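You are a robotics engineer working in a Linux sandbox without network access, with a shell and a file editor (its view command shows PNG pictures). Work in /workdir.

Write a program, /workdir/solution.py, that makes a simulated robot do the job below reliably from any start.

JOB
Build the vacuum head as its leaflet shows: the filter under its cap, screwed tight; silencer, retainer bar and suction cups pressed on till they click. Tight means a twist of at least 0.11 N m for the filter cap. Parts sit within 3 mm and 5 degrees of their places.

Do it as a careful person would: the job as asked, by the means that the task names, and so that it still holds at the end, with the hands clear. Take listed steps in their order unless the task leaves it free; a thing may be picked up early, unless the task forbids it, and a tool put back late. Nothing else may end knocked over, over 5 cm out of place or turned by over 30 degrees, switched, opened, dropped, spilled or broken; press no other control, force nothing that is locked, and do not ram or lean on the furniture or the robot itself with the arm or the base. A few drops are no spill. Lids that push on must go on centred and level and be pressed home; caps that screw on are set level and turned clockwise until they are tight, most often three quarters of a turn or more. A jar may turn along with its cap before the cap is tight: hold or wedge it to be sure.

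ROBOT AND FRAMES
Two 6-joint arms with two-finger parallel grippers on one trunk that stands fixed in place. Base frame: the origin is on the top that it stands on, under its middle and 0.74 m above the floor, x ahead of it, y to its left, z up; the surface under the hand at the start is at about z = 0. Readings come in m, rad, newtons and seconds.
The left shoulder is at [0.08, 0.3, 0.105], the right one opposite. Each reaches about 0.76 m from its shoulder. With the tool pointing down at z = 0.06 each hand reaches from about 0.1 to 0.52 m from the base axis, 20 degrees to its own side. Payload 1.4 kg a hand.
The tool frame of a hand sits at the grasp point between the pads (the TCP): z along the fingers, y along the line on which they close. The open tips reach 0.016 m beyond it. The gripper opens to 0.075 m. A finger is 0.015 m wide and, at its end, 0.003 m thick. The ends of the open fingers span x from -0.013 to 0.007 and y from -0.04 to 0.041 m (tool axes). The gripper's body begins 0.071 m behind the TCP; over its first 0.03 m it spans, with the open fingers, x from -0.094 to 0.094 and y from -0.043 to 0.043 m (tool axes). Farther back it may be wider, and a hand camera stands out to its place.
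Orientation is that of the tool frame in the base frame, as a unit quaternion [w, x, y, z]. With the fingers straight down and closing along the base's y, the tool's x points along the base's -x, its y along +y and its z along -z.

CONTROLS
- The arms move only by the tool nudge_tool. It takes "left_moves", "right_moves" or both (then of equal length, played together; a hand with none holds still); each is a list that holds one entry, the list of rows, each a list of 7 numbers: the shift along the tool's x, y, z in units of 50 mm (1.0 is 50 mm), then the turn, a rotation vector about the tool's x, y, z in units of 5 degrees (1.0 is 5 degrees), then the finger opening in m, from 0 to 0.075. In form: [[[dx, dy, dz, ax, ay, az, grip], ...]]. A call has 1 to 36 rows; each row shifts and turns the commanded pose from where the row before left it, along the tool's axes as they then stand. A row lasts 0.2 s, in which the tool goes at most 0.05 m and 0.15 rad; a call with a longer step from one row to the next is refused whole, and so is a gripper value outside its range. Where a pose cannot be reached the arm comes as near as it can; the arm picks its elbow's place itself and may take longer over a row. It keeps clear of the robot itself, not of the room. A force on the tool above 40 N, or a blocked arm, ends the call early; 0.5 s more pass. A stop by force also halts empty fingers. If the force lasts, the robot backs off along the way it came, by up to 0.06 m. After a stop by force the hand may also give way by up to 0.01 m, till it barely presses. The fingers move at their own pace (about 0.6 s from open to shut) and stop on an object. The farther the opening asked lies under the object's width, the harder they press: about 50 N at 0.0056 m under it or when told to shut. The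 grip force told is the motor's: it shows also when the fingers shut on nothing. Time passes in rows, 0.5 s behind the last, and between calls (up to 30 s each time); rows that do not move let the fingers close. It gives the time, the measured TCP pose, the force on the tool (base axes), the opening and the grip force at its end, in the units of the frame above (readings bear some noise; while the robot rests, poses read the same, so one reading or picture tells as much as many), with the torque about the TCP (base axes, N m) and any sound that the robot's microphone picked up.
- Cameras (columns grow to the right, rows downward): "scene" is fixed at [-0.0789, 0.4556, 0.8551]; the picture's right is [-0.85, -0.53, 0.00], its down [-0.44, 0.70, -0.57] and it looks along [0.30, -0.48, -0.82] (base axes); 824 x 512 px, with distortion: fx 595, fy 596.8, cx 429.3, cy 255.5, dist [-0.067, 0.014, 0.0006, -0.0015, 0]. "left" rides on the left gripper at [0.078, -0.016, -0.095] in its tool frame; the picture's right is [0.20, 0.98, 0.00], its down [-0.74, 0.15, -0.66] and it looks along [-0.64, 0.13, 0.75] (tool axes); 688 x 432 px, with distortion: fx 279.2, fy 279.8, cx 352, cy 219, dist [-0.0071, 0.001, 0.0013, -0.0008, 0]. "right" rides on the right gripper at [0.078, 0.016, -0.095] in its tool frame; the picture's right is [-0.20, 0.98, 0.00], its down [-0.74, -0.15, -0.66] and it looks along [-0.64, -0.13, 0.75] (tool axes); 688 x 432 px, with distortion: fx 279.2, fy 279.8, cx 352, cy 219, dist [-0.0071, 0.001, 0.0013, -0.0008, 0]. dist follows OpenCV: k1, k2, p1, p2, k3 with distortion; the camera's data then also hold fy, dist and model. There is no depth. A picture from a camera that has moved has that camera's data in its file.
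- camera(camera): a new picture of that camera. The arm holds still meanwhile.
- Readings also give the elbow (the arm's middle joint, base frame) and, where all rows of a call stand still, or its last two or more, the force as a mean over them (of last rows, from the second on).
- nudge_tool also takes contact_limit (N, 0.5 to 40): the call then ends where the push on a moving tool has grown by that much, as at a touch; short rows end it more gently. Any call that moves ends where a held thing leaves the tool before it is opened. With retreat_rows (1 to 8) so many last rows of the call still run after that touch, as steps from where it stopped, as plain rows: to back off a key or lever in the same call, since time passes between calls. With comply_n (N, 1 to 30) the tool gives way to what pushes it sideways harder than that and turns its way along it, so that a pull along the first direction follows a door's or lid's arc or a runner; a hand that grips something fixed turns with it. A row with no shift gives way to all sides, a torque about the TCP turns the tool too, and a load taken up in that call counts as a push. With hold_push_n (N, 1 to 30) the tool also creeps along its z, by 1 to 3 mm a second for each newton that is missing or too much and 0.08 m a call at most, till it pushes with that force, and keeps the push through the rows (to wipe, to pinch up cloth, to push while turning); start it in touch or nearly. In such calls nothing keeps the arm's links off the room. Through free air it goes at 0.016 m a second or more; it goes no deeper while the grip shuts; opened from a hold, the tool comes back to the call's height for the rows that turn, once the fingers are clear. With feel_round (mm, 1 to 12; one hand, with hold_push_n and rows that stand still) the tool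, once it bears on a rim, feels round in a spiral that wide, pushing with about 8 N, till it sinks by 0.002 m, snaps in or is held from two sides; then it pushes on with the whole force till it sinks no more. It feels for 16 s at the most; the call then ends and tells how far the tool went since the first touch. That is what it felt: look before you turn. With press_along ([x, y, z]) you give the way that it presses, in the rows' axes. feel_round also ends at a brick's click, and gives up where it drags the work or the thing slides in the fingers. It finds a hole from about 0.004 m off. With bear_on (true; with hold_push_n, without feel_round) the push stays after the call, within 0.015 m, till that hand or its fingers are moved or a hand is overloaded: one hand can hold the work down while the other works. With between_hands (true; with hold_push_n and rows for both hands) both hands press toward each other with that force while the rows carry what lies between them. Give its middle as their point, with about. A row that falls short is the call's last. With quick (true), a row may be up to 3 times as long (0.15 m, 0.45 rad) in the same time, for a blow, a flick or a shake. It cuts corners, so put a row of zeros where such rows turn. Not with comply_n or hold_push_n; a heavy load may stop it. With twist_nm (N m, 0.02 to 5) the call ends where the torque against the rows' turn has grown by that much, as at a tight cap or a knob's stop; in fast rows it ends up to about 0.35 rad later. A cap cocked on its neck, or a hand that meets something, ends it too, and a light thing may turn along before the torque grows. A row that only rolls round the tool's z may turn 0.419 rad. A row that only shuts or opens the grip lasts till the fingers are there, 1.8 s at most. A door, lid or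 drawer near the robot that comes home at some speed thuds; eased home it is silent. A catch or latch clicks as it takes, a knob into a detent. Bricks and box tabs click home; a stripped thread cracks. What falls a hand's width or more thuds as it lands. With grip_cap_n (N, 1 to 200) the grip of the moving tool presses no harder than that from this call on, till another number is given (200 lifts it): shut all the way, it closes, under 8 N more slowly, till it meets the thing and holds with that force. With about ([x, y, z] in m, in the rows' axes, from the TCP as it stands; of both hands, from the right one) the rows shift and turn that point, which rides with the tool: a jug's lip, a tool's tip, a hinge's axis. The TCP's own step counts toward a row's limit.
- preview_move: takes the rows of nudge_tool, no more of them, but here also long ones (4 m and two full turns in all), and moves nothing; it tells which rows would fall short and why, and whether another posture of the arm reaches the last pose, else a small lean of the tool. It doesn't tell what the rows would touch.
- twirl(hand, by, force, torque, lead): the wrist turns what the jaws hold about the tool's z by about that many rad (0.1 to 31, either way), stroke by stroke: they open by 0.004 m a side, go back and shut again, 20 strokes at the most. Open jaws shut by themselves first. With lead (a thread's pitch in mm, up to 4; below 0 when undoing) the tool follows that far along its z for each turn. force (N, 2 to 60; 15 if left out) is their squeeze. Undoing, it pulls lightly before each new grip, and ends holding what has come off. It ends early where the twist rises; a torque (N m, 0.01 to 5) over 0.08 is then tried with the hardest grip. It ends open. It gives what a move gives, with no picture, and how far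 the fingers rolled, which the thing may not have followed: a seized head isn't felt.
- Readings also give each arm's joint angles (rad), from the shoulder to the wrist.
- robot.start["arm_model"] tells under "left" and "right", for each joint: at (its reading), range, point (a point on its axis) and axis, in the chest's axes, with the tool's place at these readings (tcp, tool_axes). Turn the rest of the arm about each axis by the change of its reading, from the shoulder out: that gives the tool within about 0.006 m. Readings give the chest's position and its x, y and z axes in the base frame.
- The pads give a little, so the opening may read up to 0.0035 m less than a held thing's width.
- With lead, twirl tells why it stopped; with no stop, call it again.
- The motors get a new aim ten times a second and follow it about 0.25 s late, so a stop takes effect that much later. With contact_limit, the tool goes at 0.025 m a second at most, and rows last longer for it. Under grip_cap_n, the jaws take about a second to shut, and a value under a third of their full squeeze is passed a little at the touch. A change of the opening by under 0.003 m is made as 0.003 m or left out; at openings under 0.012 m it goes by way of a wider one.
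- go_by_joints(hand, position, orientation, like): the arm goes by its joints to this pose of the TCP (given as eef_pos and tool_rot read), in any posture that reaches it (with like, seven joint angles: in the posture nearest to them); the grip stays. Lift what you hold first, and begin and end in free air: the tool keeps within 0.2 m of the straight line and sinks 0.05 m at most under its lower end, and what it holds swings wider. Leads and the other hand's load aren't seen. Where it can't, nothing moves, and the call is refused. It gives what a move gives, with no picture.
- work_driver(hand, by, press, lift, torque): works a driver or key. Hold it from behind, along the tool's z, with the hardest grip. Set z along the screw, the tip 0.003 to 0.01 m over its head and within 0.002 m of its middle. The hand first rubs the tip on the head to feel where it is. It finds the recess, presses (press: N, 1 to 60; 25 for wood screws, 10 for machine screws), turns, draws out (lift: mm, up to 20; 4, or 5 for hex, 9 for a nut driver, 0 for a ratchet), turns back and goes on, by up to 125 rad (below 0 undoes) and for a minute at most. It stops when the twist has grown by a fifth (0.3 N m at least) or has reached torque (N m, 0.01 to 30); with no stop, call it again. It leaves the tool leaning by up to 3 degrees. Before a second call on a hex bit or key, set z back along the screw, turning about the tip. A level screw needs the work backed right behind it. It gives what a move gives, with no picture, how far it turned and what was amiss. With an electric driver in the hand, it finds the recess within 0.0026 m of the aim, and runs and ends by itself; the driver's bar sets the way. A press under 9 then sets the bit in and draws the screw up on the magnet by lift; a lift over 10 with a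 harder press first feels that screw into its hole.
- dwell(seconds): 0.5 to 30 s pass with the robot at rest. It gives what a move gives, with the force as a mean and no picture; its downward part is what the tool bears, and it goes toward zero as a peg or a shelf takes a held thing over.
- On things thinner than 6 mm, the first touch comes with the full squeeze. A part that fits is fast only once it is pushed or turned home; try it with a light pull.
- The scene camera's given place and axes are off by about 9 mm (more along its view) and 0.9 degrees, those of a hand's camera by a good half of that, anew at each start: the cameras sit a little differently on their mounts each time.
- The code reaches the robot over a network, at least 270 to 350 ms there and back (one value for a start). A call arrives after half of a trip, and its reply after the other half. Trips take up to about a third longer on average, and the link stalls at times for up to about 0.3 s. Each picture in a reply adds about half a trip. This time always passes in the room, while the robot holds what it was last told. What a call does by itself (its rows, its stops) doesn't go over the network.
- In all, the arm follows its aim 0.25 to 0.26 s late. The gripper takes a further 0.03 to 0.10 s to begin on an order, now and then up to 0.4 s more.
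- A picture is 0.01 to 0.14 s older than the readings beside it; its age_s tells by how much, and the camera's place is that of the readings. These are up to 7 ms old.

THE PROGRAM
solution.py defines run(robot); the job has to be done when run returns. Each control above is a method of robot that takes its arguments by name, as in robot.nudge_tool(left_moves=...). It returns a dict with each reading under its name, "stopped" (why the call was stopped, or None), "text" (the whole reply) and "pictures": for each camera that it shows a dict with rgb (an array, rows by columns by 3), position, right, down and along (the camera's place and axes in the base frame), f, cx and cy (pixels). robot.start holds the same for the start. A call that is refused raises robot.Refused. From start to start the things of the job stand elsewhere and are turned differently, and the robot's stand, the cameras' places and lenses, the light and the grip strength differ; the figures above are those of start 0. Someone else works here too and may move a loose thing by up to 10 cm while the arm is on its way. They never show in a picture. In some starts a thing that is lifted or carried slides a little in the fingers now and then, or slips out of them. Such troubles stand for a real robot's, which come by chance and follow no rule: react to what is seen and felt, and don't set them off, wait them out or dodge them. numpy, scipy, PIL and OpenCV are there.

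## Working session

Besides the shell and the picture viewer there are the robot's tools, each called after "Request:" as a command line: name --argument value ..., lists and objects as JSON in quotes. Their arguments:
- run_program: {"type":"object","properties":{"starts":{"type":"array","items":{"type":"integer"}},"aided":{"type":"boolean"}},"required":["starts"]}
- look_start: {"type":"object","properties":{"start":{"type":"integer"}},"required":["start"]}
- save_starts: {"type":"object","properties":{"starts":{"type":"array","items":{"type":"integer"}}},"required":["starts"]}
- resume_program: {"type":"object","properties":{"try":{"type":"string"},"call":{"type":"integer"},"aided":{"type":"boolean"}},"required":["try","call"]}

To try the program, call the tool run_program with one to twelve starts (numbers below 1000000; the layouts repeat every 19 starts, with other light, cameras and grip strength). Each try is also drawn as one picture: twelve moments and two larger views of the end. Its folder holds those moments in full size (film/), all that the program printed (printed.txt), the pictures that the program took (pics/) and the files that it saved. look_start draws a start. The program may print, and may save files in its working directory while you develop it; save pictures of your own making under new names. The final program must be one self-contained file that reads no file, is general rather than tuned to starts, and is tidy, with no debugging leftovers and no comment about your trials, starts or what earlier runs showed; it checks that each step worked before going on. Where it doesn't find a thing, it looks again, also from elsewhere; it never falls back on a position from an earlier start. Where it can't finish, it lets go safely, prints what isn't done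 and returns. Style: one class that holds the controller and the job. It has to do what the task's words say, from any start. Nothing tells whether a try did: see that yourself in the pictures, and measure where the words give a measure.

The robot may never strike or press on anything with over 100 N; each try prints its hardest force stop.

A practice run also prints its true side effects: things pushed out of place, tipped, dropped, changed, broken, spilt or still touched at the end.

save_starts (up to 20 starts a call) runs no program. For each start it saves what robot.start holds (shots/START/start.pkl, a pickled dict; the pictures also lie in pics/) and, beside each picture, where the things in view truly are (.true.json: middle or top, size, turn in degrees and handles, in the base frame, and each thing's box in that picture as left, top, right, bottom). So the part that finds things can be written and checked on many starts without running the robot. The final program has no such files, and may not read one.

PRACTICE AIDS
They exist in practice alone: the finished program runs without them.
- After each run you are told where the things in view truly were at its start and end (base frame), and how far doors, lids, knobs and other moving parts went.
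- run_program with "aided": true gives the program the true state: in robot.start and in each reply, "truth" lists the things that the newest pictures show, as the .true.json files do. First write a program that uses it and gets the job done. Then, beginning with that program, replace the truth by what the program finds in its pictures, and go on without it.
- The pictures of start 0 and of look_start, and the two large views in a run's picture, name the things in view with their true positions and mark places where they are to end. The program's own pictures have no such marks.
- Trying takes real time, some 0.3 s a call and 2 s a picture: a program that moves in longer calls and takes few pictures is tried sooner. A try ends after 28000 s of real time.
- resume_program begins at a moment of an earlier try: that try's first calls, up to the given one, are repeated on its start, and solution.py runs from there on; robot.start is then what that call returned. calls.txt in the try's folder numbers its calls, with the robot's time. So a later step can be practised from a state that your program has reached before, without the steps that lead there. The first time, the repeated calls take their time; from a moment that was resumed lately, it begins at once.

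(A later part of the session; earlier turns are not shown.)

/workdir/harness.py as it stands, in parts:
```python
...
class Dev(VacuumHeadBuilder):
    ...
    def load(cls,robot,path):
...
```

```bash
cd /workdir && cat src/q_align.py; cat tr.py; bash lg.sh 044_start279 160 | head -80
```

```text
    # ------------------------------------------------------------ lining up

    def assembly_outline(self, eye):
        """The edges of the body and of all that is mounted on it."""
        mounted = [moved_outline(part.kind.outline, part.pose) for part in self.parts if part.mounted]
        return stacked(outline(eye) for outline in [body_outline, *mounted])

    def anchor(self, view):
        """Takes a view's camera pose from the body or else from the whole assembly; gives the last fit tried."""
        cores = [solid + [0, 0, 0, 0.0012] for solid in self.screens()]
        cores += [placed(self.body, core) for core in BODY_CORES]
        targets = [(self.body_view(view), body_outline),
                   (changed(view, blockers=view.hands + cores), self.assembly_outline)]
        searches = ([0.0015] * 3 + [0.005] * 3, (5, 3, 2, 2)), ([0.002] * 3 + [0.008] * 3, (14, 9, 5, 3, 2, 2))
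        for (seen, outline), (spread, reaches) in product(targets, searches):
            fit = fit_outline([seen], outline, self.body, spread, reaches)
            view.anchored = fit.quality > (0.6 if outline is body_outline else 0.55) and fit.count > 30
            if view.anchored:
                view.fix = inverse(view.tool) @ self.body @ inverse(fit.pose) @ view.tool
                self.locate(view)
                break
        return fit

    def anchored_views(self, hands):
        """New pictures by the hands, anchored where possible; notices if the body is not where it was."""
        views = [self.photograph(hand) for hand in hands]
        fits = [self.anchor(view) for view in views]
        shifts = [np.linalg.norm(view.fix[:3, 3]) for view in views if view.anchored]
        yaw = sum(view.tool[2, :3] @ to_step(view.fix)[3:] for view in views)
        missing = not shifts and any(fit.count > 60 for fit in fits)
        self.outdated |= missing or min(shifts, default=0.0) > 0.005 or abs(yaw) > 1.2 * DEG
        require(not missing, "the body does not show where it was")
        return views

    def watch(self, hand, part, keep_off):
        """Takes a hand to where it sees a part and the body from beside the other hand, clear of that one's poses."""
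        point, other, mount = self.part_pose(part)[:3, 3], OTHER[hand], self.mount[hand]
        heading, pitch, roll, distance, right, down = self.random.uniform(
            [0, -0.3, -2, 0.11, -0.8, -0.6], [2 * np.pi, 1.2, 2, 0.35, 0.8, 0.45], (12000, 6)).T
        aims = apply(mount, distance[:, None] * unit(np.c_[right, down, np.ones(len(down))]))
        poses = hand_pose(point, heading, pitch) @ turn("z", roll) @ shift(*-aims.T)
        fingers = hand_shape(hand, round(self.opening(hand) / MM)).solids[:5]
        poses = poses[(self.slack(hand, poses) > 0.04) & ~hidden(aims, mount[:3, 3], fingers)]
        poses = poses[self.clearance(hand, poses, self.opening(hand), self.obstacles(),
                                     other=self.other_balls(hand, keep_off)) > 0.016]
        sights = (poses @ mount)[:, :3, 3] - point
        merits = (0.1 + np.abs(unit(sights) @ self.tool(other)[:3, 1])) / np.linalg.norm(sights, axis=1)
        hands = [placed(self.tool(other), solid) for solid in hand_shape(other, round(self.opening(other) / MM)).solids]
        solids = self.part_view(Record(hands=hands), part).blockers
        spots = np.vstack([point + corners([-0.005, 0.005], [-0.005, 0.005], [0, 0.006]),
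                           apply(self.body, box_edge(*BLOCK, TOP + 0.001, 0.02)[0])])

        def merit(k):
            camera = poses[k] @ mount
            local = apply(inverse(camera), spots)
            shown = np.all(np.abs(local[:, :2]) < [1.15, 0.72] * local[:, 2:], 1) & ~hidden(
                spots, camera[:3, 3], solids + [placed(poses[k], solid) for solid in fingers])
            return merits[k] * shown[:8].mean() * (0.1 + min(shown[8:].mean(), 0.6))

        order = sorted(np.argsort(-merits)[:300], key=merit, reverse=True)
        return any(self.travel(hand, poses[order[rank]]) for rank in (0, 1, 3, 7, 15, 31) if rank < len(order))

    def fit_held(self, part, views, wobble):
        """Finds how a part lies in the fingers; the first view is that of the hand that holds it."""
        tool, shaded = views[0].tool, [self.part_view(view, part) for view in views]
        spread, pivot = [0.003, 0.0006, 0.003, 0.01, 0.06, 0.01], shift(*middle_of(part.kind, part.pose))
        fit = fit_part(shaded, part.kind, tool @ part.pose, tool, spread, wobble)
        slips = [pivot @ turn("y", angle * DEG) @ inverse(pivot) for angle in (-6, 6)]
        if fit.quality < 0.7:
            slips += [shift(x, 0, z) @ turn("y", angle * DEG)
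                      for x, z, angle in product((-0.005, 0, 0.005), (-0.004, 0, 0.006), (-20, 0, 20))]
        rival = max((fit_part(shaded, part.kind, tool @ slip @ part.pose, tool, spread, wobble, (8, 5, 3, 2))
                     for slip in slips), key=lambda other: other.quality * other.count)
        if rival.quality * rival.count > 1.08 * fit.quality * fit.count:
            fit = fit_part(shaded, part.kind, rival.pose, tool, spread, wobble)
        if fit.quality > 0.4:
            part.pose = inverse(tool) @ fit.pose
        return fit.quality > 0.4

    def see_held(self, part, hands):
        """Where new pictures by the hands, the holding one first, show a held part."""
        views = self.anchored_views(hands)
        self.check_hold(part.hand)
        require(self.fit_held(part, views, wobbles(views)), "it does not show in the fingers")
        return views[0].tool @ part.pose

    def line_up(self, part, goal, depth, hands):
        """Brings a held part to a pose, depth above its seat, till the pictures show it there; gives its pose."""
        hand, spots = part.hand, part.kind.balls[:, :3]
        for moves in range(6):
            now = self.see_held(part, hands)
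            wanted = shift(*goal[:3, 3] - now[:3, 3]) @ righted(now, UP)
            if not part.kind.round:
                wanted = min(goal @ part.kind.turns, key=lambda pose: -pose[:3, 0] @ now[:3, 0])
            miss = apply(wanted, spots) - apply(now, spots)
            allowed = 0.0004 + 0.0001 * moves + 0.02 * spots[:, 2]
            if moves == 5 or (np.linalg.norm(miss[:, :2], axis=1) < allowed).all() and abs(miss[:, 2].mean()) < 0.003:
                return now
            tool = wanted @ inverse(now) @ self.tool(hand)
            lowering = shift(z=np.array([0, -depth]))
            gaps = self.clearance(hand, lowering @ wanted @ inverse(part.pose), self.opening(hand), self.obstacles(),
                                  other=self.other_balls(hand))
            require(gaps.min() > -self.leeway and self.slack(hand, lowering @ tool).min() > -0.02
                    and angle_between(now[:3, 2], UP) < 12 * DEG, "it has shifted in the fingers")
            self.follow(hand, [shift(z=0.005) @ tool], 0.01, rest=0, ending=self.swing_in(hand, shift(z=0.005) @ tool)
                        + list(self.as_read(hand, shift(z=np.array([0.0025, 0, 0])) @ tool)))
"""dev tracing subclass"""
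from exp import *
import functools, time
def fmt(x):
    if isinstance(x,Record): return getattr(getattr(x,'kind',x),'name','R')
    if isinstance(x,np.ndarray): return 'T%s'%(x[:3,3]*1000).round().astype(int) if x.shape==(4,4) else 'A%s'%(x.shape,)
    if isinstance(x,float): return '%.4f'%x
    if isinstance(x,tuple): return '('+','.join(fmt(y) for y in x)+')'
    if isinstance(x,list): return 'L%d'%len(x)
    return str(x)[:60]
BUDGET=1700
class Traced(Dev):
    depth=0
    def log(s,*a): say('  '*s.depth+' '.join(str(x) for x in a))
    def take_reply(s,r):
        if s.robot.calls>BUDGET: raise KeyError('call budget')
        h=[l for l in r['text'].splitlines() if l.startswith('heard') or 'reach' in l or 'leant' in l]
        if h or r['stopped']: s.log('#%d'%s.robot.calls,'!!',h,r['stopped'])
        return super().take_reply(r)
    def true_rel(s,part):
        T=s.robot.truth
        if not T: return ''
        bt=[t for t in T if t['name']=='vacuum head body']
        if not bt: return ''
        B=inverse(shift(*bt[0]['centre'][:2])@turn('z',bt[0]['yaw']*DEG)); me=apply(inverse(s.body),middle_of(part.kind,s.part_pose(part)))
        c=[(apply(B,t['centre']),t) for t in T if t['name']==NAME[part.kind.name]]
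        if not c: return ''
        p,t=min(c,key=lambda c:np.linalg.norm(c[0]-me)); return 'true %s tilt %s'%((p*1000).round(1),t['tilt'])
    def fit_held(s,part,views,wobble):
        old=part.pose; ok=super().fit_held(part,views,wobble); m=lambda P:middle_of(part.kind,P)
        if not ok or np.ndim(wobble)==0 or np.abs(m(part.pose)-m(old)).max()>0.001: s.log('held',len(views),[getattr(v,'anchored','-') for v in views],'d',((m(part.pose)-m(old))*1000).round(1),'ang %.1f'%np.degrees(angle_between(old[:3,2],part.pose[:3,2])),LAST[-1],'at',(m(inverse(s.body)@views[0].tool@part.pose)*1000).round(1),s.true_rel(part))
        return ok
    def line_up(s,part,goal,depth,hands):
        c=s.robot.calls; s.lining=True; P=super().line_up(part,goal,depth,hands); s.lining=False
        s.log('lined',(s.robot.calls-c)//(1+len(hands)),[v.anchored for v in s.shots[-len(hands):]],LAST[-1],'miss',((P-goal)[:3,3]*1000).round(1),'at',(middle_of(part.kind,inverse(s.body)@P)*1000).round(1),s.true_rel(part)); return P
    def anchor(s,view):
        f=super().anchor(view); d=np.linalg.norm(view.fix[:3,3])
        if not view.anchored or d>0.003: s.log('#%d'%s.robot.calls,'anchor',view.hand,view.anchored,'q%.2f/%d'%(f.quality,f.count),(view.fix[:3,3]*1000).round(1))
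        return f
    def see_seated(s,part,step,views):
        o=super().see_seated(part,step,views); n=int(np.ceil(step.entry/0.005))*(1+(part.kind is CUP))
        s.log('seat offset',None if o is None else '%.4f tilt %.1f'%(o[2,3]-step.seat[2,3],np.degrees(angle_between(o[:3,2],UP))),[v.anchored for v in views],'q',LASTO[-n:],s.true_rel(part)); return o
    def take(s,hand,part,tool,grasp,width):
        ok=super().take(hand,part,tool,grasp,width); e=inverse(tool)@s.felt_tool(hand)
        s.log('take',hand,ok,'w %.1f of %.1f'%(s.opening(hand)*1000,width*1000),'N',s.reading[hand+'_gripper_force'],'err',(e[:3,3]*1000).round(1),'tilt %.0f'%np.degrees(angle_between(tool[:3,2],-UP)),'h %.0f'%(tool[2,3]*1000),LAST[-1]); return ok
    def send(s,hand,targets,**k):
        r=super().send(hand,targets,**k)
        if s.verbose: s.log('#%d'%s.robot.calls,'lag',((s.felt_tool(hand)-s.tool(hand))[:3,3]*1000).round(1),'z %.1f'%(s.felt_tool(hand)[2,3]*1000),'F',s.force(hand).round(1),'Tz',s.reading[hand+'_ft_torque'][2],'w',s.opening(hand))
        return r
    verbose=0
    def carry_out(s,step):
        k=[x is step for x in STEPS].index(True)
        if k<s.first: return True
        s.depth=0; os.path.exists('s%d.pkl'%k) or s.dump('s%d'%k); s.log('=== step',k,step.kind.name,'call',s.robot.calls); return super().carry_out(step)
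    first=0
    def map_bench(s,views):
        super().map_bench(views); s.log('map',len(s.boards),len(s.cloth),*[p.kind.name[-3:] for p in s.parts if not p.mounted and not p.hand])
    def allowed(s,hand,poses):
        ok=super().allowed(hand,poses)
        if not ok: s.log('#%d'%s.robot.calls,'PREVIEW',fmt(poses[-1]),s.robot.log[-1][2]['text'][:150])
        return ok
    def travel(s,hand,goal,onward=()):
        ok=super().travel(hand,goal,onward)
        if not ok: s.log('#%d'%s.robot.calls,'no travel',hand,fmt(goal))
        return ok
    def check_hold(s,hand):
        if s.held[hand] and s.opening(hand)<0.004: s.log('#%d'%s.robot.calls,'LOST',hand)
        super().check_hold(hand)
LAST=['']
_fp=vh.fit_part
def _fit_part(*a,**k):
    f=_fp(*a,**k); LAST.append('q%.2f/%d'%(f.quality,f.count)); del LAST[:-30]; return f
vh.fit_part=_fit_part
LASTO=['']
_fo=vh.fit_outline
def _fit_outline(*a,**k):
    f=_fo(*a,**k); LASTO.append('q%.2f/%d'%(f.quality,f.count)); del LASTO[:-30]; return f
vh.fit_outline=_fit_outline
def traced(name,verbose=0):
    def f(s,*a,**k):
        s.log('#%d t%.0f cpu%.0f'%(s.robot.calls,s.reading['time'],time.process_time()),name,*[fmt(x) for x in a]); s.depth+=1; s.verbose+=verbose
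        try:
            r=getattr(super(Traced,s),name)(*a,**k)
            if r is not None and r is not True: s.log('->',fmt(r))
            return r
        except RuntimeError as e: s.log('SETBACK',e); raise
        finally: s.depth-=1; s.verbose-=verbose
    setattr(Traced,name,f)
for n in ('mount_part','pick','hand_over','insert','regrip','set_down','watch','survey','find_body','make_room'): traced(n)
for n in ('lower','push','screw_on','tighten'): traced(n,1)
class Aided(Traced):
    def loose_parts(s,kind):
        return [p for p in s.parts if p.kind is kind and not p.mounted and not p.hand]
def session(robot,src,f,name='s',cls=Aided):
    robot=Log(robot); b=cls.load(robot,src)
    if not b.parts: b.from_truth(); b.leaflets=np.array([[-0.85,0,0.53,0.85*0.47]])
    for p in b.parts: p.misses=getattr(p,'misses',0)
    try: f(b)
    except Exception: say(traceback.format_exc())
    say('calls',robot.calls); b.dump(name); robot.save()

def full(robot,src=None,last=99,cls=None):
    robot=Log(robot)
    try:
        if src:
            b=Traced.load(robot,src); b.first=int(src.split('/s')[-1]); b.depth=b.verbose=0
            for k,step in enumerate(STEPS[:last+1]):
                if not b.carry_out(step): break
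            else:
                if last>=len(STEPS)-1: [b.park(h) for h in SIDE]
        else: b=(cls or Traced)(robot); b.build()
    except Exception: say(traceback.format_exc())
    say('END calls',robot.calls,'t',b.reading['time'],'cpu',time.process_time()); b.dump('end'); robot.save()

class Deaf(Traced):
    def take_reply(s,r):
        p=s.in_hand; f=p.fast if p else 0; r=super().take_reply(r)
        if p: p.fast=f
        return r
    def see_held(s,part,hands):
        P=super().see_held(part,hands)
        if not getattr(s,'lining',0): s.log('SEEN',(middle_of(part.kind,inverse(s.body)@P)*1000).round(1),s.true_rel(part))
        return P
=== step 0 filter call 2
  #2 t3 cpu1 survey
    #72 t99 cpu2 find_body L22
    map 2 2 bar cap cup cup cup cup tem tem tem tem cer ter
  #116 t185 cpu45 pick filter right T[ 1 -1 34] 0.0180 0.0120
    take right True w 16.7 of 18.0 N 15.4 err [-0.7 -0.3 -0.2] tilt 0 h 41 q0.66/80
    held 2 [True, True] d [ 2.  -0.1  0.2] ang 0.3 q0.86/99 at [-34.5  34.5 107.7] true [-34.5  34.7 108. ] tilt 0
    lined 4 [True, True] q0.74/98 miss [ 0.4 -0.1  0.7] at [-35.8  30.7  98.7] true [-36.2  30.5  98. ] tilt 1
      -> -0.0002
  seat offset 0.0003 tilt 0.9 [True, True] q ['q0.91/97', 'q0.51/104', 'q0.64/113'] true [-36.3  31.5  82. ] tilt 0
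=== step 1 filter cap call 155
  #155 t278 cpu53 pick filter cap left T[ 0 10  2] 0.0332 0.0120
    take left True w 33.1 of 33.2 N 20.1 err [ 0.2  0.4 -0.2] tilt 15 h 28 q0.83/103
  #165 t304 cpu58 hand_over filter cap filter cap
    held 2 [False, False] d [-0.7  0.1  1.2] ang 0.4 q0.88/148 at [ -11.6 -122.7   81.2] true [ -11.4 -123.1   81. ] tilt 65
    take right True w 33.1 of 33.2 N 18.8 err [1.2 0.1 0.3] tilt 57 h 89 q0.99/73
    held 2 [True, True] d [-2.6 -0.1  0.3] ang 0.3 q0.93/114 at [-32.8  31.  133.2] true [-33.3  31.8 133. ] tilt 0
    lined 3 [True, True] q0.92/115 miss [-0.7  0.  -0.3] at [-36.1  31.7 123.2] true [-36.3  31.5 123. ] tilt 1
      -> 0.0069
    lined 5 [True, True] q0.93/116 miss [ 0.2 -0.2 -0.4] at [-35.9  31.1 123.1] true [-36.3  31.5 123. ] tilt 1
      -> 0.0004
  seat offset 0.0047 tilt 0.4 [True, True] q ['q0.86/173', 'q0.84/173', 'q0.85/173', 'q0.84/173', 'q0.85/173', 'q0.86/173', 'q0.86/173'] true [-36.2  30.5  90. 
  #238 t416 cpu68 screw_on filter cap
    #277 !! [] stopped in row 34 (right hand): the torque grew by the amount asked; the commanded pose is now the measured one
    #281 t553 cpu69 tighten right A(38, 4, 4)
  seat offset 0.0006 tilt 0.5 [True, True] q ['q0.86/161', 'q0.84/161', 'q0.79/161', 'q0.79/161', 'q0.81/161', 'q0.84/161', 'q0.83/161'] true [-36.3  31.5  86. 
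=== step 2 silencer call 300
  #300 t582 cpu72 pick silencer right T[ 0 -7 41] 0.0194 0.0120
    take right True w 18.6 of 19.4 N 33.3 err [-2.3 -0.8  0.8] tilt 44 h 18 q1.00/63
    held 2 [True, True] d [1.3 0.  1.9] ang 0.4 q0.49/101 at [ 43.1  34.2 100.1] true [42.7 34.1 99. ] tilt 1
    lined 4 [True, True] q0.81/101 miss [ 0.4 -0.  -0.2] at [39.9 30.5 91.3] true [40.  29.9 91. ] tilt 1
      -> 0.0037
    #333 t644 cpu77 push silencer
    held 2 [True, True] d [ 2.6  0.9 -3.2] ang 0.9 q0.67/108 at [40.2 29.5 87.6] true [40.  29.9 83. ] tilt 1
    held 2 [True, True] d [-2.7 -0.9  3.2] ang 1.4 q0.75/101 at [39.8 31.3 92. ] true [39.9 30.9 91. ] tilt 1
    lined 2 [True, True] q0.77/99 miss [ 0.   0.3 -0.4] at [40.8 31.5 91. ] true [40.9 30.9 90. ] tilt 1
      -> 0.0094
    lined 3 [True, True] q0.77/101 miss [-0.2 -0.1 -0.2] at [38.9 30.9 91.2] true [38.9 30.8 91. ] tilt 1
      -> 0.0050
    #376 t700 cpu80 push silencer
    held 2 [True, True] d [ 1.9  0.8 -2.1] ang 1.2 q0.66/106 at [39.5 29.6 87.6] true [39.  29.8 84. ] tilt 2
    held 2 [True, True] d [-1.7 -0.7  2.1] ang 0.9 q0.65/101 at [38.5 31.4 92.5] true [37.9 30.7 92. ] tilt 2
    lined 2 [True, True] q0.80/99 miss [ 0.1  0.1 -0.1] at [41.2 30.4 91.4] true [41.  29.9 91. ] tilt 1
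      -> 0.0035
    #404 t738 cpu81 push silencer
    held 2 [True, True] d [ 3.6  1.  -4.3] ang 1.3 q0.64/107 at [40.4 29.7 87.7] true [39.9 30.9 82. ] tilt 0
    held 2 [True, True] d [-3.5 -0.9  4.1] ang 1.4 q0.76/100 at [41.  30.4 91. ] true [41.  29.9 90. ] tilt 1
    lined 5 [True, True] q0.74/103 miss [0.1 0.6 0.4] at [40.2 32.3 91.8] true [39.9 31.9 91. ] tilt 1
      -> 0.0087
    lined 1 [True, True] q0.79/103 miss [ 0.4 -0.2 -0.3] at [39.1 29.3 91.1] true [39.1 28.8 91. ] tilt 1
      -> 0.0054
    lined 3 [True, True] q0.77/101 miss [-0.5  0.1 -0.1] at [41.7 32.2 91.3] true [41.9 32.  91. ] tilt 2
      -> 0.0090
    lined 2 [True, True] q0.73/102 miss [-0.5 -0.1  0.1] at [38.3 32.3 91.5] true [38.9 31.8 91. ] tilt 1
      -> 0.0048
    #478 t830 cpu85 push silencer
    lined 4 [True, True] q0.78/102 miss [-0.1 -0.4  0.1] at [40.4 29.3 91.5] true [40.1 28.9 91. ] tilt 2
      -> 0.0082
    lined 4 [True, True] q0.80/101 miss [-0.3  0.6  0.8] at [41.1 33.3 92.3] true [40.8 32.9 92. ] tilt 2
      -> 0.0094
    lined 3 [True, True] q0.80/102 miss [-0.4  0.   0.4] at [38.1 30.2 91.9] true [38.  29.7 91. ] tilt 1
      -> 0.0060
    lined 4 [True, True] q0.80/101 miss [-0.4 -0.4 -0.9] at [41.9 31.  90.6] true [41.9 31.  90. ] tilt 2
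      -> 0.0097
    SETBACK it does not go into its place
  SETBACK it does not go into its place
    lined 2 [True, True] q0.84/88 miss [ 0.5  0.  -1. ] at [40.1 30.6 90.4] true [40.  29.9 90. ] tilt 2
      -> 0.0042
    #580 t964 cpu91 push silencer
    lined 4 [True, True] q0.80/86 miss [ 0.1 -0.6  0.6] at [39.8 31.3 92. ] true [39.9 30.9 92. ] tilt 1
      -> 0.0050
    #612 t1005 cpu92 push silencer
    lined 2 [True, True] q0.84/87 miss [-0.5  0.1  1. ] at [39.1 31.4 92.4] true [38.9 30.8 92. ] tilt 2
      -> 0.0061
    lined 5 [True, True] q0.81/86 miss [-0.6 -0.4  0.4] at [40.8 30.8 91.8] true [40.9 30.9 91. ] tilt 1
      -> 0.0097
    lined 4 [True, True] q0.83/88 miss [ 0.1  0.3 -0.6] at [39.9 32.3 90.9] true [39.9 31.9 90. ] tilt 2
      -> 0.0083
    lined 2 [True, True] q0.81/88 miss [-0.2 -0.  -1.6] at [39.3 29.9 89.9] true [39.  29.8 89. ] tilt 2
      -> 0.0062
```

```bash
cd /workdir && grep -n "step 2" -A95 runs/044_start279/out.txt | cut -c1-200 | head -130
```

```text
114:=== step 2 silencer call 300
115-#300 t582 cpu70 mount_part silencer
116-  #300 t582 cpu72 pick silencer right T[ 0 -7 41] 0.0194 0.0120
117-    take right True w 18.6 of 19.4 N 33.3 err [-2.3 -0.8  0.8] tilt 44 h 18 q1.00/63
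118-  #310 t606 cpu73 insert silencer silencer T[175   9  95]
119-    #313 t615 cpu74 watch left silencer L3
120-    held 2 [True, True] d [1.3 0.  1.9] ang 0.4 q0.49/101 at [ 43.1  34.2 100.1] true [42.7 34.1 99. ] tilt 1
121-    lined 4 [True, True] q0.81/101 miss [ 0.4 -0.  -0.2] at [39.9 30.5 91.3] true [40.  29.9 91. ] tilt 1
122-    #329 t637 cpu77 lower right 0.0133
123-      #330 lag [0.1 0.6 0.2] z 106.7 F [ 0.3 -0.3  0.4] Tz 0.01 w 0.0186
124-      #331 lag [0.2 0.1 0.6] z 104.1 F [-0.2 -0.1  0.2] Tz 0.02 w 0.0186
125-      #332 lag [0.7 0.2 0.3] z 100.8 F [-0.9 -0.1  0.1] Tz 0.05 w 0.0186
126-      #333 lag [0.2 0.5 2.7] z 100.2 F [ 0.9 -1.4  9.7] Tz 0.24 w 0.0186
127-      -> 0.0037
128-    #333 t644 cpu77 push silencer
129-      #334 lag [0.1 0.4 2.9] z 100.4 F [ 2.2 -1.2 10.2] Tz 0.29 w 0.0182
130-      #336 lag [-3.   7.5 16.8] z 97.3 F [ 0.5  0.9 18.2] Tz 0.28 w 0.0182
131-      #338 lag [-5.9 12.6 24. ] z 93.9 F [-1.9  4.4 22.7] Tz 0.29 w 0.0182
132-      #340 lag [-9.5 18.6 32.4] z 92.1 F [-2.8  5.5 23. ] Tz 0.13 w 0.0182
133-      #342 lag [-13.3  24.4  39.6] z 89.5 F [-5.4  9.5 27.4] Tz 0.25 w 0.0182
134-      #343 lag [-1.1 -0.6  9.1] z 97.2 F [ 4.4 -4.9 26.2] Tz 0.7 w 0.0182
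135-      #344 lag [-0.4 -0.2  8.9] z 99.0 F [ 5.  -3.6 23.9] Tz 0.67 w 0.0182
136-      #345 lag [-0.1  0.1  7.8] z 99.9 F [ 5.  -2.8 21.7] Tz 0.65 w 0.0182
137-      #346 lag [-0.1  0.2  6.5] z 100.6 F [ 2.3 -3.8 12.9] Tz 0.31 w 0.0182
138-    held 2 [True, True] d [ 2.6  0.9 -3.2] ang 0.9 q0.67/108 at [40.2 29.5 87.6] true [40.  29.9 83. ] tilt 1
139-    held 2 [True, True] d [-2.7 -0.9  3.2] ang 1.4 q0.75/101 at [39.8 31.3 92. ] true [39.9 30.9 91. ] tilt 1
140-    lined 2 [True, True] q0.77/99 miss [ 0.   0.3 -0.4] at [40.8 31.5 91. ] true [40.9 30.9 90. ] tilt 1
141-    #357 t675 cpu79 lower right 0.0131
142-      #358 lag [-0.4  0.8  0.9] z 106.1 F [-0.2 -1.1  1.8] Tz -0.02 w 0.0182
143-      #359 lag [-0.8  1.4  3.5] z 105.6 F [ 0.7 -1.   3.6] Tz 0.02 w 0.0182
144-      #360 lag [-1.   2.3  6.1] z 105.3 F [ 0.8 -1.6  4.6] Tz -0.01 w 0.0182
145-      -> 0.0094
146-    lined 3 [True, True] q0.77/101 miss [-0.2 -0.1 -0.2] at [38.9 30.9 91.2] true [38.9 30.8 91. ] tilt 1
147-    #372 t692 cpu80 lower right 0.0133
148-      #373 lag [-0.1 -0.   0.1] z 106.6 F [-0.1 -0.2  0.2] Tz 0.0 w 0.0182
149-      #374 lag [-0.  -0.   0.5] z 104.0 F [ 0.  -0.4 -0.1] Tz 0.01 w 0.0182
150-      #375 lag [0.2 0.  0.8] z 101.3 F [ 0.1 -0.2  0. ] Tz 0.01 w 0.0182
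151-      #376 lag [0.1 0.  3.4] z 100.9 F [ 1.8 -0.3  7.2] Tz 0.18 w 0.0182
152-      -> 0.0050
153-    #376 t700 cpu80 push silencer
154-      #377 lag [0.1 0.  3.4] z 100.9 F [ 1.8 -0.3  7.3] Tz 0.15 w 0.0182
155-      #379 lag [-3.7  6.8 18. ] z 98.5 F [ 2.3  2.3 20.1] Tz 0.64 w 0.0182
156-      #381 lag [-6.5 12.5 25.5] z 95.2 F [-0.6  4.1 21.2] Tz 0.27 w 0.0182
157-      #383 lag [-10.4  17.8  33.2] z 92.6 F [-3.6  8.9 26.5] Tz 0.36 w 0.0182
158-      #385 lag [-13.7  24.6  41.1] z 90.7 F [-5.2 10.1 27.2] Tz 0.18 w 0.0182
159-      #386 lag [-1.1 -0.2 10.8] z 99.7 F [ 4.8 -5.6 25.6] Tz 0.56 w 0.0182
160-      #387 lag [-0.6  0.2 10.2] z 101.1 F [ 5.6 -5.2 22.7] Tz 0.46 w 0.0182
161-      #388 lag [-0.2  0.4  8.7] z 101.6 F [ 4.6 -4.7 16.7] Tz 0.23 w 0.0182
162-      #389 lag [0.3 0.2 7. ] z 101.9 F [ 2.5 -0.7 10.7] Tz 0.11 w 0.0182
163-    held 2 [True, True] d [ 1.9  0.8 -2.1] ang 1.2 q0.66/106 at [39.5 29.6 87.6] true [39.  29.8 84. ] tilt 2
164-    held 2 [True, True] d [-1.7 -0.7  2.1] ang 0.9 q0.65/101 at [38.5 31.4 92.5] true [37.9 30.7 92. ] tilt 2
165-    lined 2 [True, True] q0.80/99 miss [ 0.1  0.1 -0.1] at [41.2 30.4 91.4] true [41.  29.9 91. ] tilt 1
166-    #400 t730 cpu81 lower right 0.0134
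167-      #401 lag [ 0.9 -0.1  0.6] z 106.6 F [-0.4 -0.1  0.3] Tz 0.01 w 0.0182
168-      #402 lag [-0.  -0.7  1.7] z 104.8 F [ 0.  -2.4  3.2] Tz -0.03 w 0.0182
169-      #403 lag [-0.5 -1.   1.2] z 101.2 F [ 0.5 -2.1  1.2] Tz 0.03 w 0.0182
170-      #404 lag [-0.6 -0.7  2.5] z 99.6 F [ 1.9 -1.9  6.8] Tz 0.12 w 0.0182
171-      -> 0.0035
172-    #404 t738 cpu81 push silencer
173-      #405 lag [-0.6 -0.7  2.5] z 99.6 F [ 1.9 -1.7  6.5] Tz 0.12 w 0.0182
174-      #407 lag [-3.4  6.3 15.8] z 95.9 F [ 0.6  1.9 16.6] Tz 0.26 w 0.0182
175-      #409 lag [-6.4 11.8 24.5] z 94.0 F [-0.6  3.4 21.6] Tz 0.25 w 0.0182
176-      #411 lag [-10.6  17.   32.2] z 91.5 F [-1.7  3.8 23.6] Tz 0.12 w 0.0182
177-      #413 lag [-14.2  23.7  40.5] z 90.0 F [-3.6  4.2 25.4] Tz -0.03 w 0.0182
178-      #414 lag [-1.  -1.5  8.1] z 97.2 F [ 3.7 -4.  25.2] Tz 0.74 w 0.0182
179-      #415 lag [-0.4 -0.7  7.4] z 98.4 F [ 4.4 -2.5 22.5] Tz 0.64 w 0.0182
180-      #416 lag [-0.3 -0.6  5.8] z 98.8 F [ 2.7 -3.2 17.3] Tz 0.36 w 0.0182
181-      #417 lag [-0.  -0.8  4.5] z 99.5 F [ 0.7 -2.8  8.4] Tz 0.07 w 0.0182
182-    held 2 [True, True] d [ 3.6  1.  -4.3] ang 1.3 q0.64/107 at [40.4 29.7 87.7] true [39.9 30.9 82. ] tilt 0
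183-    held 2 [True, True] d [-3.5 -0.9  4.1] ang 1.4 q0.76/100 at [41.  30.4 91. ] true [41.  29.9 90. ] tilt 1
184-    lined 5 [True, True] q0.74/103 miss [0.1 0.6 0.4] at [40.2 32.3 91.8] true [39.9 31.9 91. ] tilt 1
185-    #437 t778 cpu83 lower right 0.0139
186-      #438 lag [ 0.2 -0.7  0.7] z 106.9 F [ 0.1 -0.2  0.7] Tz 0.0 w 0.0182
187-      #439 lag [ 0.2 -0.3  2. ] z 105.2 F [ 1.1 -1.3  2.5] Tz 0.0 w 0.0182
188-      #440 lag [-0.2 -0.4  4.6] z 104.8 F [ 2.8 -3.7  5.8] Tz 0.03 w 0.0182
189-      -> 0.0087
190-    lined 1 [True, True] q0.79/103 miss [ 0.4 -0.2 -0.3] at [39.1 29.3 91.1] true [39.1 28.8 91. ] tilt 1
191-    #446 t789 cpu84 lower right 0.0132
192-      #447 lag [ 0.1 -0.3  0.3] z 106.4 F [-0.1  0.1  0.3] Tz 0.0 w 0.0182
193-      #448 lag [-0.7 -0.2  2. ] z 105.1 F [-0.4 -0.4  0.9] Tz 0.0 w 0.0182
194-      #449 lag [-0.7  0.1  1.7] z 101.8 F [ 0.  -0.2  1.7] Tz 0.0 w 0.0182
195-      #450 lag [-1.4 -0.1  4.4] z 101.5 F [ 2.  -0.4 11.5] Tz 0.47 w 0.0182
196-      -> 0.0054
197-    lined 3 [True, True] q0.77/101 miss [-0.5  0.1 -0.1] at [41.7 32.2 91.3] true [41.9 32.  91. ] tilt 2
198-    #462 t808 cpu84 lower right 0.0134
199-      #463 lag [-0.2 -0.2  0.2] z 106.7 F [-0.2 -0.3  0.3] Tz -0.01 w 0.0182
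200-      #464 lag [0.1 0.7 2.2] z 105.8 F [ 0.1 -0.2  2.2] Tz 0.0 w 0.0182
201-      #465 lag [-0.3  0.8  4.9] z 105.5 F [ 0.6 -1.3  3.5] Tz 0.01 w 0.0182
202-      -> 0.0090
203-    lined 2 [True, True] q0.73/102 miss [-0.5 -0.1  0.1] at [38.3 32.3 91.5] true [38.9 31.8 91. ] tilt 1
204-    #474 t822 cpu85 lower right 0.0136
205-      #475 lag [ 0.7 -0.6  0.6] z 107.4 F [0.  0.  0.4] Tz -0.02 w 0.0182
206-      #476 lag [ 1.  -0.2  0.9] z 104.6 F [ 0.1 -0.1  0.3] Tz 0.0 w 0.0182
207-      #477 lag [ 1.  -0.5  0.8] z 101.5 F [0.2 0.5 1. ] Tz -0.01 w 0.0182
208-      #478 lag [ 1.1 -0.3  3.3] z 101.0 F [-0.1 -1.2  7.2] Tz 0.08 w 0.0182
209-      -> 0.0048
```

```bash
cd /workdir && for r in runs/044_start* runs/039_start* runs/036_start* runs/035_start*; do echo "$r $(awk '/=== step 2/{f=1} /=== step 3/{f=0} f' $r/out.txt | grep -E 'take |-> 0|-> -0|push|regrip|snap|SETBACK' | sed -E 's/ +/ /g; s/take (left|right) True w [0-9.]+ of ([0-9.]+).*tilt ([0-9]+) h.*/[\1 w\2 t\3]/; s/#[0-9]+ t[0-9]+ cpu[0-9]+ //; s/#[0-9]+ !!.*snap.*/SNAP/; s/ silencer//' | tr '\n' ' ' | cut -c1-260)"; done
```

```text
runs/044_start267  [right w19.4 t16]  [left w19.4 t86]  -> 0.0003  push  SNAP 
runs/044_start276  [right w19.4 t3]  [left w19.4 t57]  -> 0.0003  push  SNAP 
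runs/044_start277  [right w19.4 t16]  [left w19.4 t49]  -> -0.0003  push  SNAP 
runs/044_start278  [left w19.4 t45]  -> -0.0004  push  SNAP 
runs/044_start279  [right w19.4 t44]  -> 0.0037  push  -> 0.0094  -> 0.0050  push  -> 0.0035  push  -> 0.0087  -> 0.0054  -> 0.0090  -> 0.0048  push  -> 0.0082  -> 0.0094  -> 0.0060  -> 0.0097  SETBACK it does not go into its place  SETBACK it does not go into its place  -> 0.0
runs/044_start280  [right w19.4 t4]  [left w19.4 t41]  -> -0.0003  push  SNAP 
runs/044_start281  [right w19.4 t13]  -> 0.0080  -> 0.0079  -> 0.0089  -> 0.0004  push  SNAP 
runs/044_start282  [left w19.4 t44]  -> 0.0086  -> 0.0090  -> -0.0001  push  SNAP 
runs/044_start283  [right w19.4 t16]  -> -0.0005  push  SNAP 
runs/044_start284  [right w19.4 t28]  -> 0.0092  -> 0.0082  -> -0.0004  push  SNAP 
runs/039_start247  [right w19.4 t31]  -> 0.0001  push  SNAP 
runs/039_start248  [right w19.4 t1]  [left w19.4 t35]  -> 0.0005  push  SNAP 
runs/039_start250  [left w19.4 t29]  SETBACK the way is blocked  SETBACK the way is blocked  SETBACK it has slid in the fingers  SETBACK it has slid in the fingers  SETBACK it has shifted in the fingers  SETBACK it has shifted in the fingers  [left w19.4 t45]  -> 0.0034  push  
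runs/039_start252  [right w19.4 t30]  -> 0.0078  -> 0.0083  -> -0.0002  push  SNAP 
runs/039_start254  [right w44.9 t1]  [left w19.4 t69]  -> -0.0008  push  SNAP 
runs/039_start256  [right w19.4 t4]  SETBACK it has shifted in the fingers  SETBACK it has shifted in the fingers  [left w19.4 t75]  [right w19.4 t73]  -> 0.0001  push  SNAP 
runs/039_start258  [right w19.4 t15]  [left w19.4 t67]  -> -0.0002  push  SNAP 
runs/039_start260  [right w19.4 t44]  -> 0.0091  -> 0.0084  -> 0.0054  -> 0.0093  -> 0.0085  -> 0.0062  -> 0.0097  -> 0.0060  -> 0.0085  -> 0.0094  -> 0.0067  -> 0.0095  SETBACK it does not go into its place  SETBACK it does not go into its place  -> 0.0096  -> 0.0092  -> 0.002
runs/039_start262  [right w19.4 t12]  -> -0.0000  push  SNAP 
runs/039_start265  [right w19.4 t28]  -> -0.0002  push  SNAP 
runs/036_start230  [right w19.4 t16]  -> -0.0005  push  SNAP  regrip  [left w19.4 t0]  push  SETBACK it has not clicked home  regrip  [left w19.4 t0]  push 
runs/036_start234  [left w19.4 t45]  -> -0.0004  push  SNAP 
runs/036_start236  [right w19.4 t16]  -> -0.0005  push  SNAP 
runs/036_start237  [right w44.9 t7]  SETBACK it has slid in the fingers  SETBACK it has slid in the fingers  [left w19.4 t58]  -> 0.0073  -> 0.0090  -> 0.0079  -> 0.0091  -> -0.0005  push  SNAP 
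runs/036_start238  [right w19.4 t16]  [left w19.4 t56]  -> -0.0002  push  SNAP 
runs/036_start239  [right w19.4 t16]  [left w19.4 t50]  -> -0.0001  push  SNAP  regrip  [left w19.4 t0]  push 
runs/036_start240  [left w19.4 t44]  -> 0.0084  -> -0.0010  push  SNAP 
runs/036_start241  [right w44.9 t2]  [left w19.4 t62]  -> -0.0008  push  SNAP 
runs/036_start244  [left w19.4 t44]  -> -0.0001  push  SNAP 
runs/036_start246  [right w19.4 t28]  -> 0.0075  -> 0.0086  -> -0.0005  push  SNAP 
runs/035_start209  [right w19.4 t31]  -> -0.0003  -> 0.0042  TUG before push False  push  SNAP  TUG after push True  regrip  [left w19.4 t0]  push  TUG after push True 
runs/035_start210  [right w19.4 t1]  [left w19.4 t36]  -> -0.0004  push  SNAP 
runs/035_start212  [left w19.4 t28]  SETBACK the way is blocked  SETBACK the way is blocked  [right w19.4 t85]  SETBACK it has slid in the fingers  SETBACK it has slid in the fingers  take left False w 30.4 of 19.4 N 0.0 err [ 0.4 -0.3 -58.2] tilt 72 h 177 q0.70/57  SETBACK the
runs/035_start213  [left w19.4 t15]  [right w19.4 t48]  -> -0.0009  -> 0.0030  TUG before push False  push  SNAP  -> 0.0125  TUG after push False  regrip  [left w19.4 t15]  push  TUG after push True 
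runs/035_start214  [right w44.9 t1]  [left w19.4 t52]  -> 0.0087  -> 0.0006  push  SNAP 
runs/035_start216  [right w44.9 t0]  [left w19.4 t61]  -> 0.0000  push  SNAP 
runs/035_start220  take right False w 30.7 of 19.4 N 0.0 err [ -0.1 0.6 -41.3] tilt 16 h 21 q0.81/74  SETBACK the fingers did not get hold of it  SETBACK the fingers did not get hold of it  [right w19.4 t16]  [left w19.4 t82]  -> 0.0001  -> 0.0027  TUG before push False  push  
runs/035_start223  [right w19.4 t4]  SETBACK it has slid in the fingers  SETBACK it has slid in the fingers  [left w19.4 t52]  -> -0.0009  push  SNAP 
runs/035_start224  [right w19.4 t13]  -> 0.0006  push  SNAP 
runs/035_start227  [right w19.4 t28]  -> 0.0079  -> 0.0085  -> -0.0005  push  SNAP 
```

```bash
cd /workdir && cat t31.py; python3 - <<'E'
import pickle, numpy as np
L=pickle.load(open('runs/044_start279/log.pkl','rb'))
print(type(L),len(L)); 
for k in (330,331,332,333,334,336,338,375,376,377,403,404,405,449,450,477,478):
    n,a,r=L[k-1][:3]
    if 'right_ft_force' in r:
        F=np.array(r['right_ft_force']);T=np.array(r['right_ft_torque'])
        print(k,n,'pos',r['right_eef_pos'],'F',F,'T',T,'r0',(np.cross(F,T)/max(F@F,1e-9)*1000).round(), 'LF',r['left_ft_force'],r['right_joint angles'] if 'right_joint angles' in r else '')
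E
```

```text
"""t31.py RUN first last: calls with poses, commanded end pose integrated from the rows"""
from harness import *
L=pickle.load(open('runs/%s/log.pkl'%sys.argv[1],'rb')); off=int(sys.argv[4]) if len(sys.argv)>4 else 0
def P(r,h):
    T=shift(*r[h+'_eef_pos']); T[:3,:3]=Rotation.from_quat(np.roll(r[h+'_tool_rot'],-1)).as_matrix(); return T
prev=lambda c:next(L[i][2] for i in range(c-off-1,-1,-1) if 'left_eef_pos' in L[i][2])
for c in range(int(sys.argv[2]),int(sys.argv[3])+1):
    n,k,r=L[c-off]
    if n!='nudge_tool': continue
    h='left' if 'left_moves' in k else 'right'; rows=np.array(k[h+'_moves'][0]); T=P(prev(c),h)
    for row in rows: T=T@to_pose(row[:6]*np.repeat([0.05,5*DEG],3))
    print(c,h,len(rows),'to',(T[:3,3]*1000).round(),'at',(np.array(r[h+'_eef_pos'])*1000).round(),'q',arm_joints(h,P(r,h))[0].round(2),'w',r[h+'_gripper_width'],'other',(np.array(r[OTHER[h]+'_eef_pos'])*1000).round(),[l[:110] for l in r['text'].splitlines() if not l.startswith(('time','left_','right_','chest','left j','right j'))])
<class 'list'> 1323
331 nudge_tool pos [0.1792, 0.0117, 0.114] F [-0.3 -0.6  0.2] T [-0.02  0.01  0.01] r0 [-16.  -2. -31.] LF [0.1, 0.0, 1.0] [0.726, 0.145, 0.0, 2.077, 0.876, 0.726, 1.578]
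332 nudge_tool pos [0.1793, 0.0112, 0.1114] F [0.4 0.3 0.7] T [0.04 0.01 0.02] r0 [ -1.  27. -11.] LF [-0.7, -0.1, -0.1] [0.726, 0.148, 0.0, 2.084, 0.866, 0.726, 1.578]
333 nudge_tool pos [0.1798, 0.0113, 0.1081] F [0.3 0.2 0.4] T [0.02 0.02 0.05] r0 [  7. -24.   7.] LF [-0.4, -0.2, 0.0] [0.724, 0.155, 0.0, 2.091, 0.855, 0.726, 1.578]
334 nudge_tool pos [0.1793, 0.0116, 0.1075] F [ 1.1 -1.6  9.7] T [-0.96 -0.55  0.24] r0 [ 51. -98. -22.] LF [1.1, 0.0, 0.1] [0.726, 0.157, 0.0, 2.091, 0.852, 0.726, 1.578]
375 nudge_tool pos [0.1793, 0.01, 0.1113] F [-0.5 -0.1  0.7] T [0.   0.03 0.01] r0 [-29.   7. -20.] LF [0.6, -0.9, 0.6] [0.723, 0.143, 0.0, 2.093, 0.859, 0.724, 1.571]
376 nudge_tool pos [0.1795, 0.0101, 0.1086] F [-0.5  0.4  0.9] T [-0.03  0.    0.01] r0 [  3. -18.  10.] LF [1.0, 0.1, -0.4] [0.723, 0.148, 0.0, 2.1, 0.846, 0.724, 1.571]
377 nudge_tool pos [0.1794, 0.0101, 0.1082] F [1.5 0.  7.5] T [-0.8  -0.42  0.18] r0 [  54. -107.  -11.] LF [-0.1, -0.2, 0.0] [0.723, 0.15, 0.0, 2.101, 0.845, 0.721, 1.571]
403 nudge_tool pos [0.1789, 0.0119, 0.1121] F [-0.8 -2.3  2.3] T [-0.04  0.   -0.03] r0 [  6. -10.  -8.] LF [1.6, -1.0, -0.5] [0.731, 0.143, 0.0, 2.082, 0.866, 0.735, 1.58]
404 nudge_tool pos [0.1784, 0.0117, 0.1086] F [ 0.  -2.   1.1] T [-0.04  0.01  0.03] r0 [-14.  -8. -15.] LF [0.5, 0.9, 0.0] [0.731, 0.15, 0.0, 2.091, 0.853, 0.735, 1.581]
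405 nudge_tool pos [0.1783, 0.012, 0.1069] F [ 1.5 -1.3  7.1] T [-0.7  -0.34  0.12] r0 [ 42. -95. -26.] LF [-0.8, 0.0, -0.3] [0.733, 0.154, 0.0, 2.094, 0.848, 0.735, 1.581]
449 nudge_tool pos [0.1803, 0.0103, 0.1124] F [-0.6  0.5  0.8] T [0.   0.03 0.  ] r0 [-19.   0. -14.] LF [-0.2, 0.5, 0.0] [0.719, 0.145, 0.0, 2.091, 0.859, 0.719, 1.564]
450 nudge_tool pos [0.1803, 0.0106, 0.1091] F [ 0.3 -1.4  2. ] T [-0.24 -0.08  0.  ] r0 [ 26. -79. -60.] LF [-0.8, 0.3, 0.0] [0.719, 0.152, 0.0, 2.096, 0.846, 0.717, 1.564]
477 nudge_tool pos [0.1786, 0.0101, 0.112] F [-0.1 -0.4 -0.5] T [ 0.   -0.04  0.  ] r0 [-48.   0.  10.] LF [0.0, 0.3, 0.4] [0.724, 0.134, 0.0, 2.098, 0.852, 0.726, 1.571]
478 nudge_tool pos [0.1786, 0.0098, 0.1089] F [0.  0.9 0.8] T [ 0.01  0.   -0.01] r0 [-6.  6. -6.] LF [-0.4, 0.4, -0.2] [0.724, 0.138, 0.0, 2.108, 0.838, 0.726, 1.571]
```

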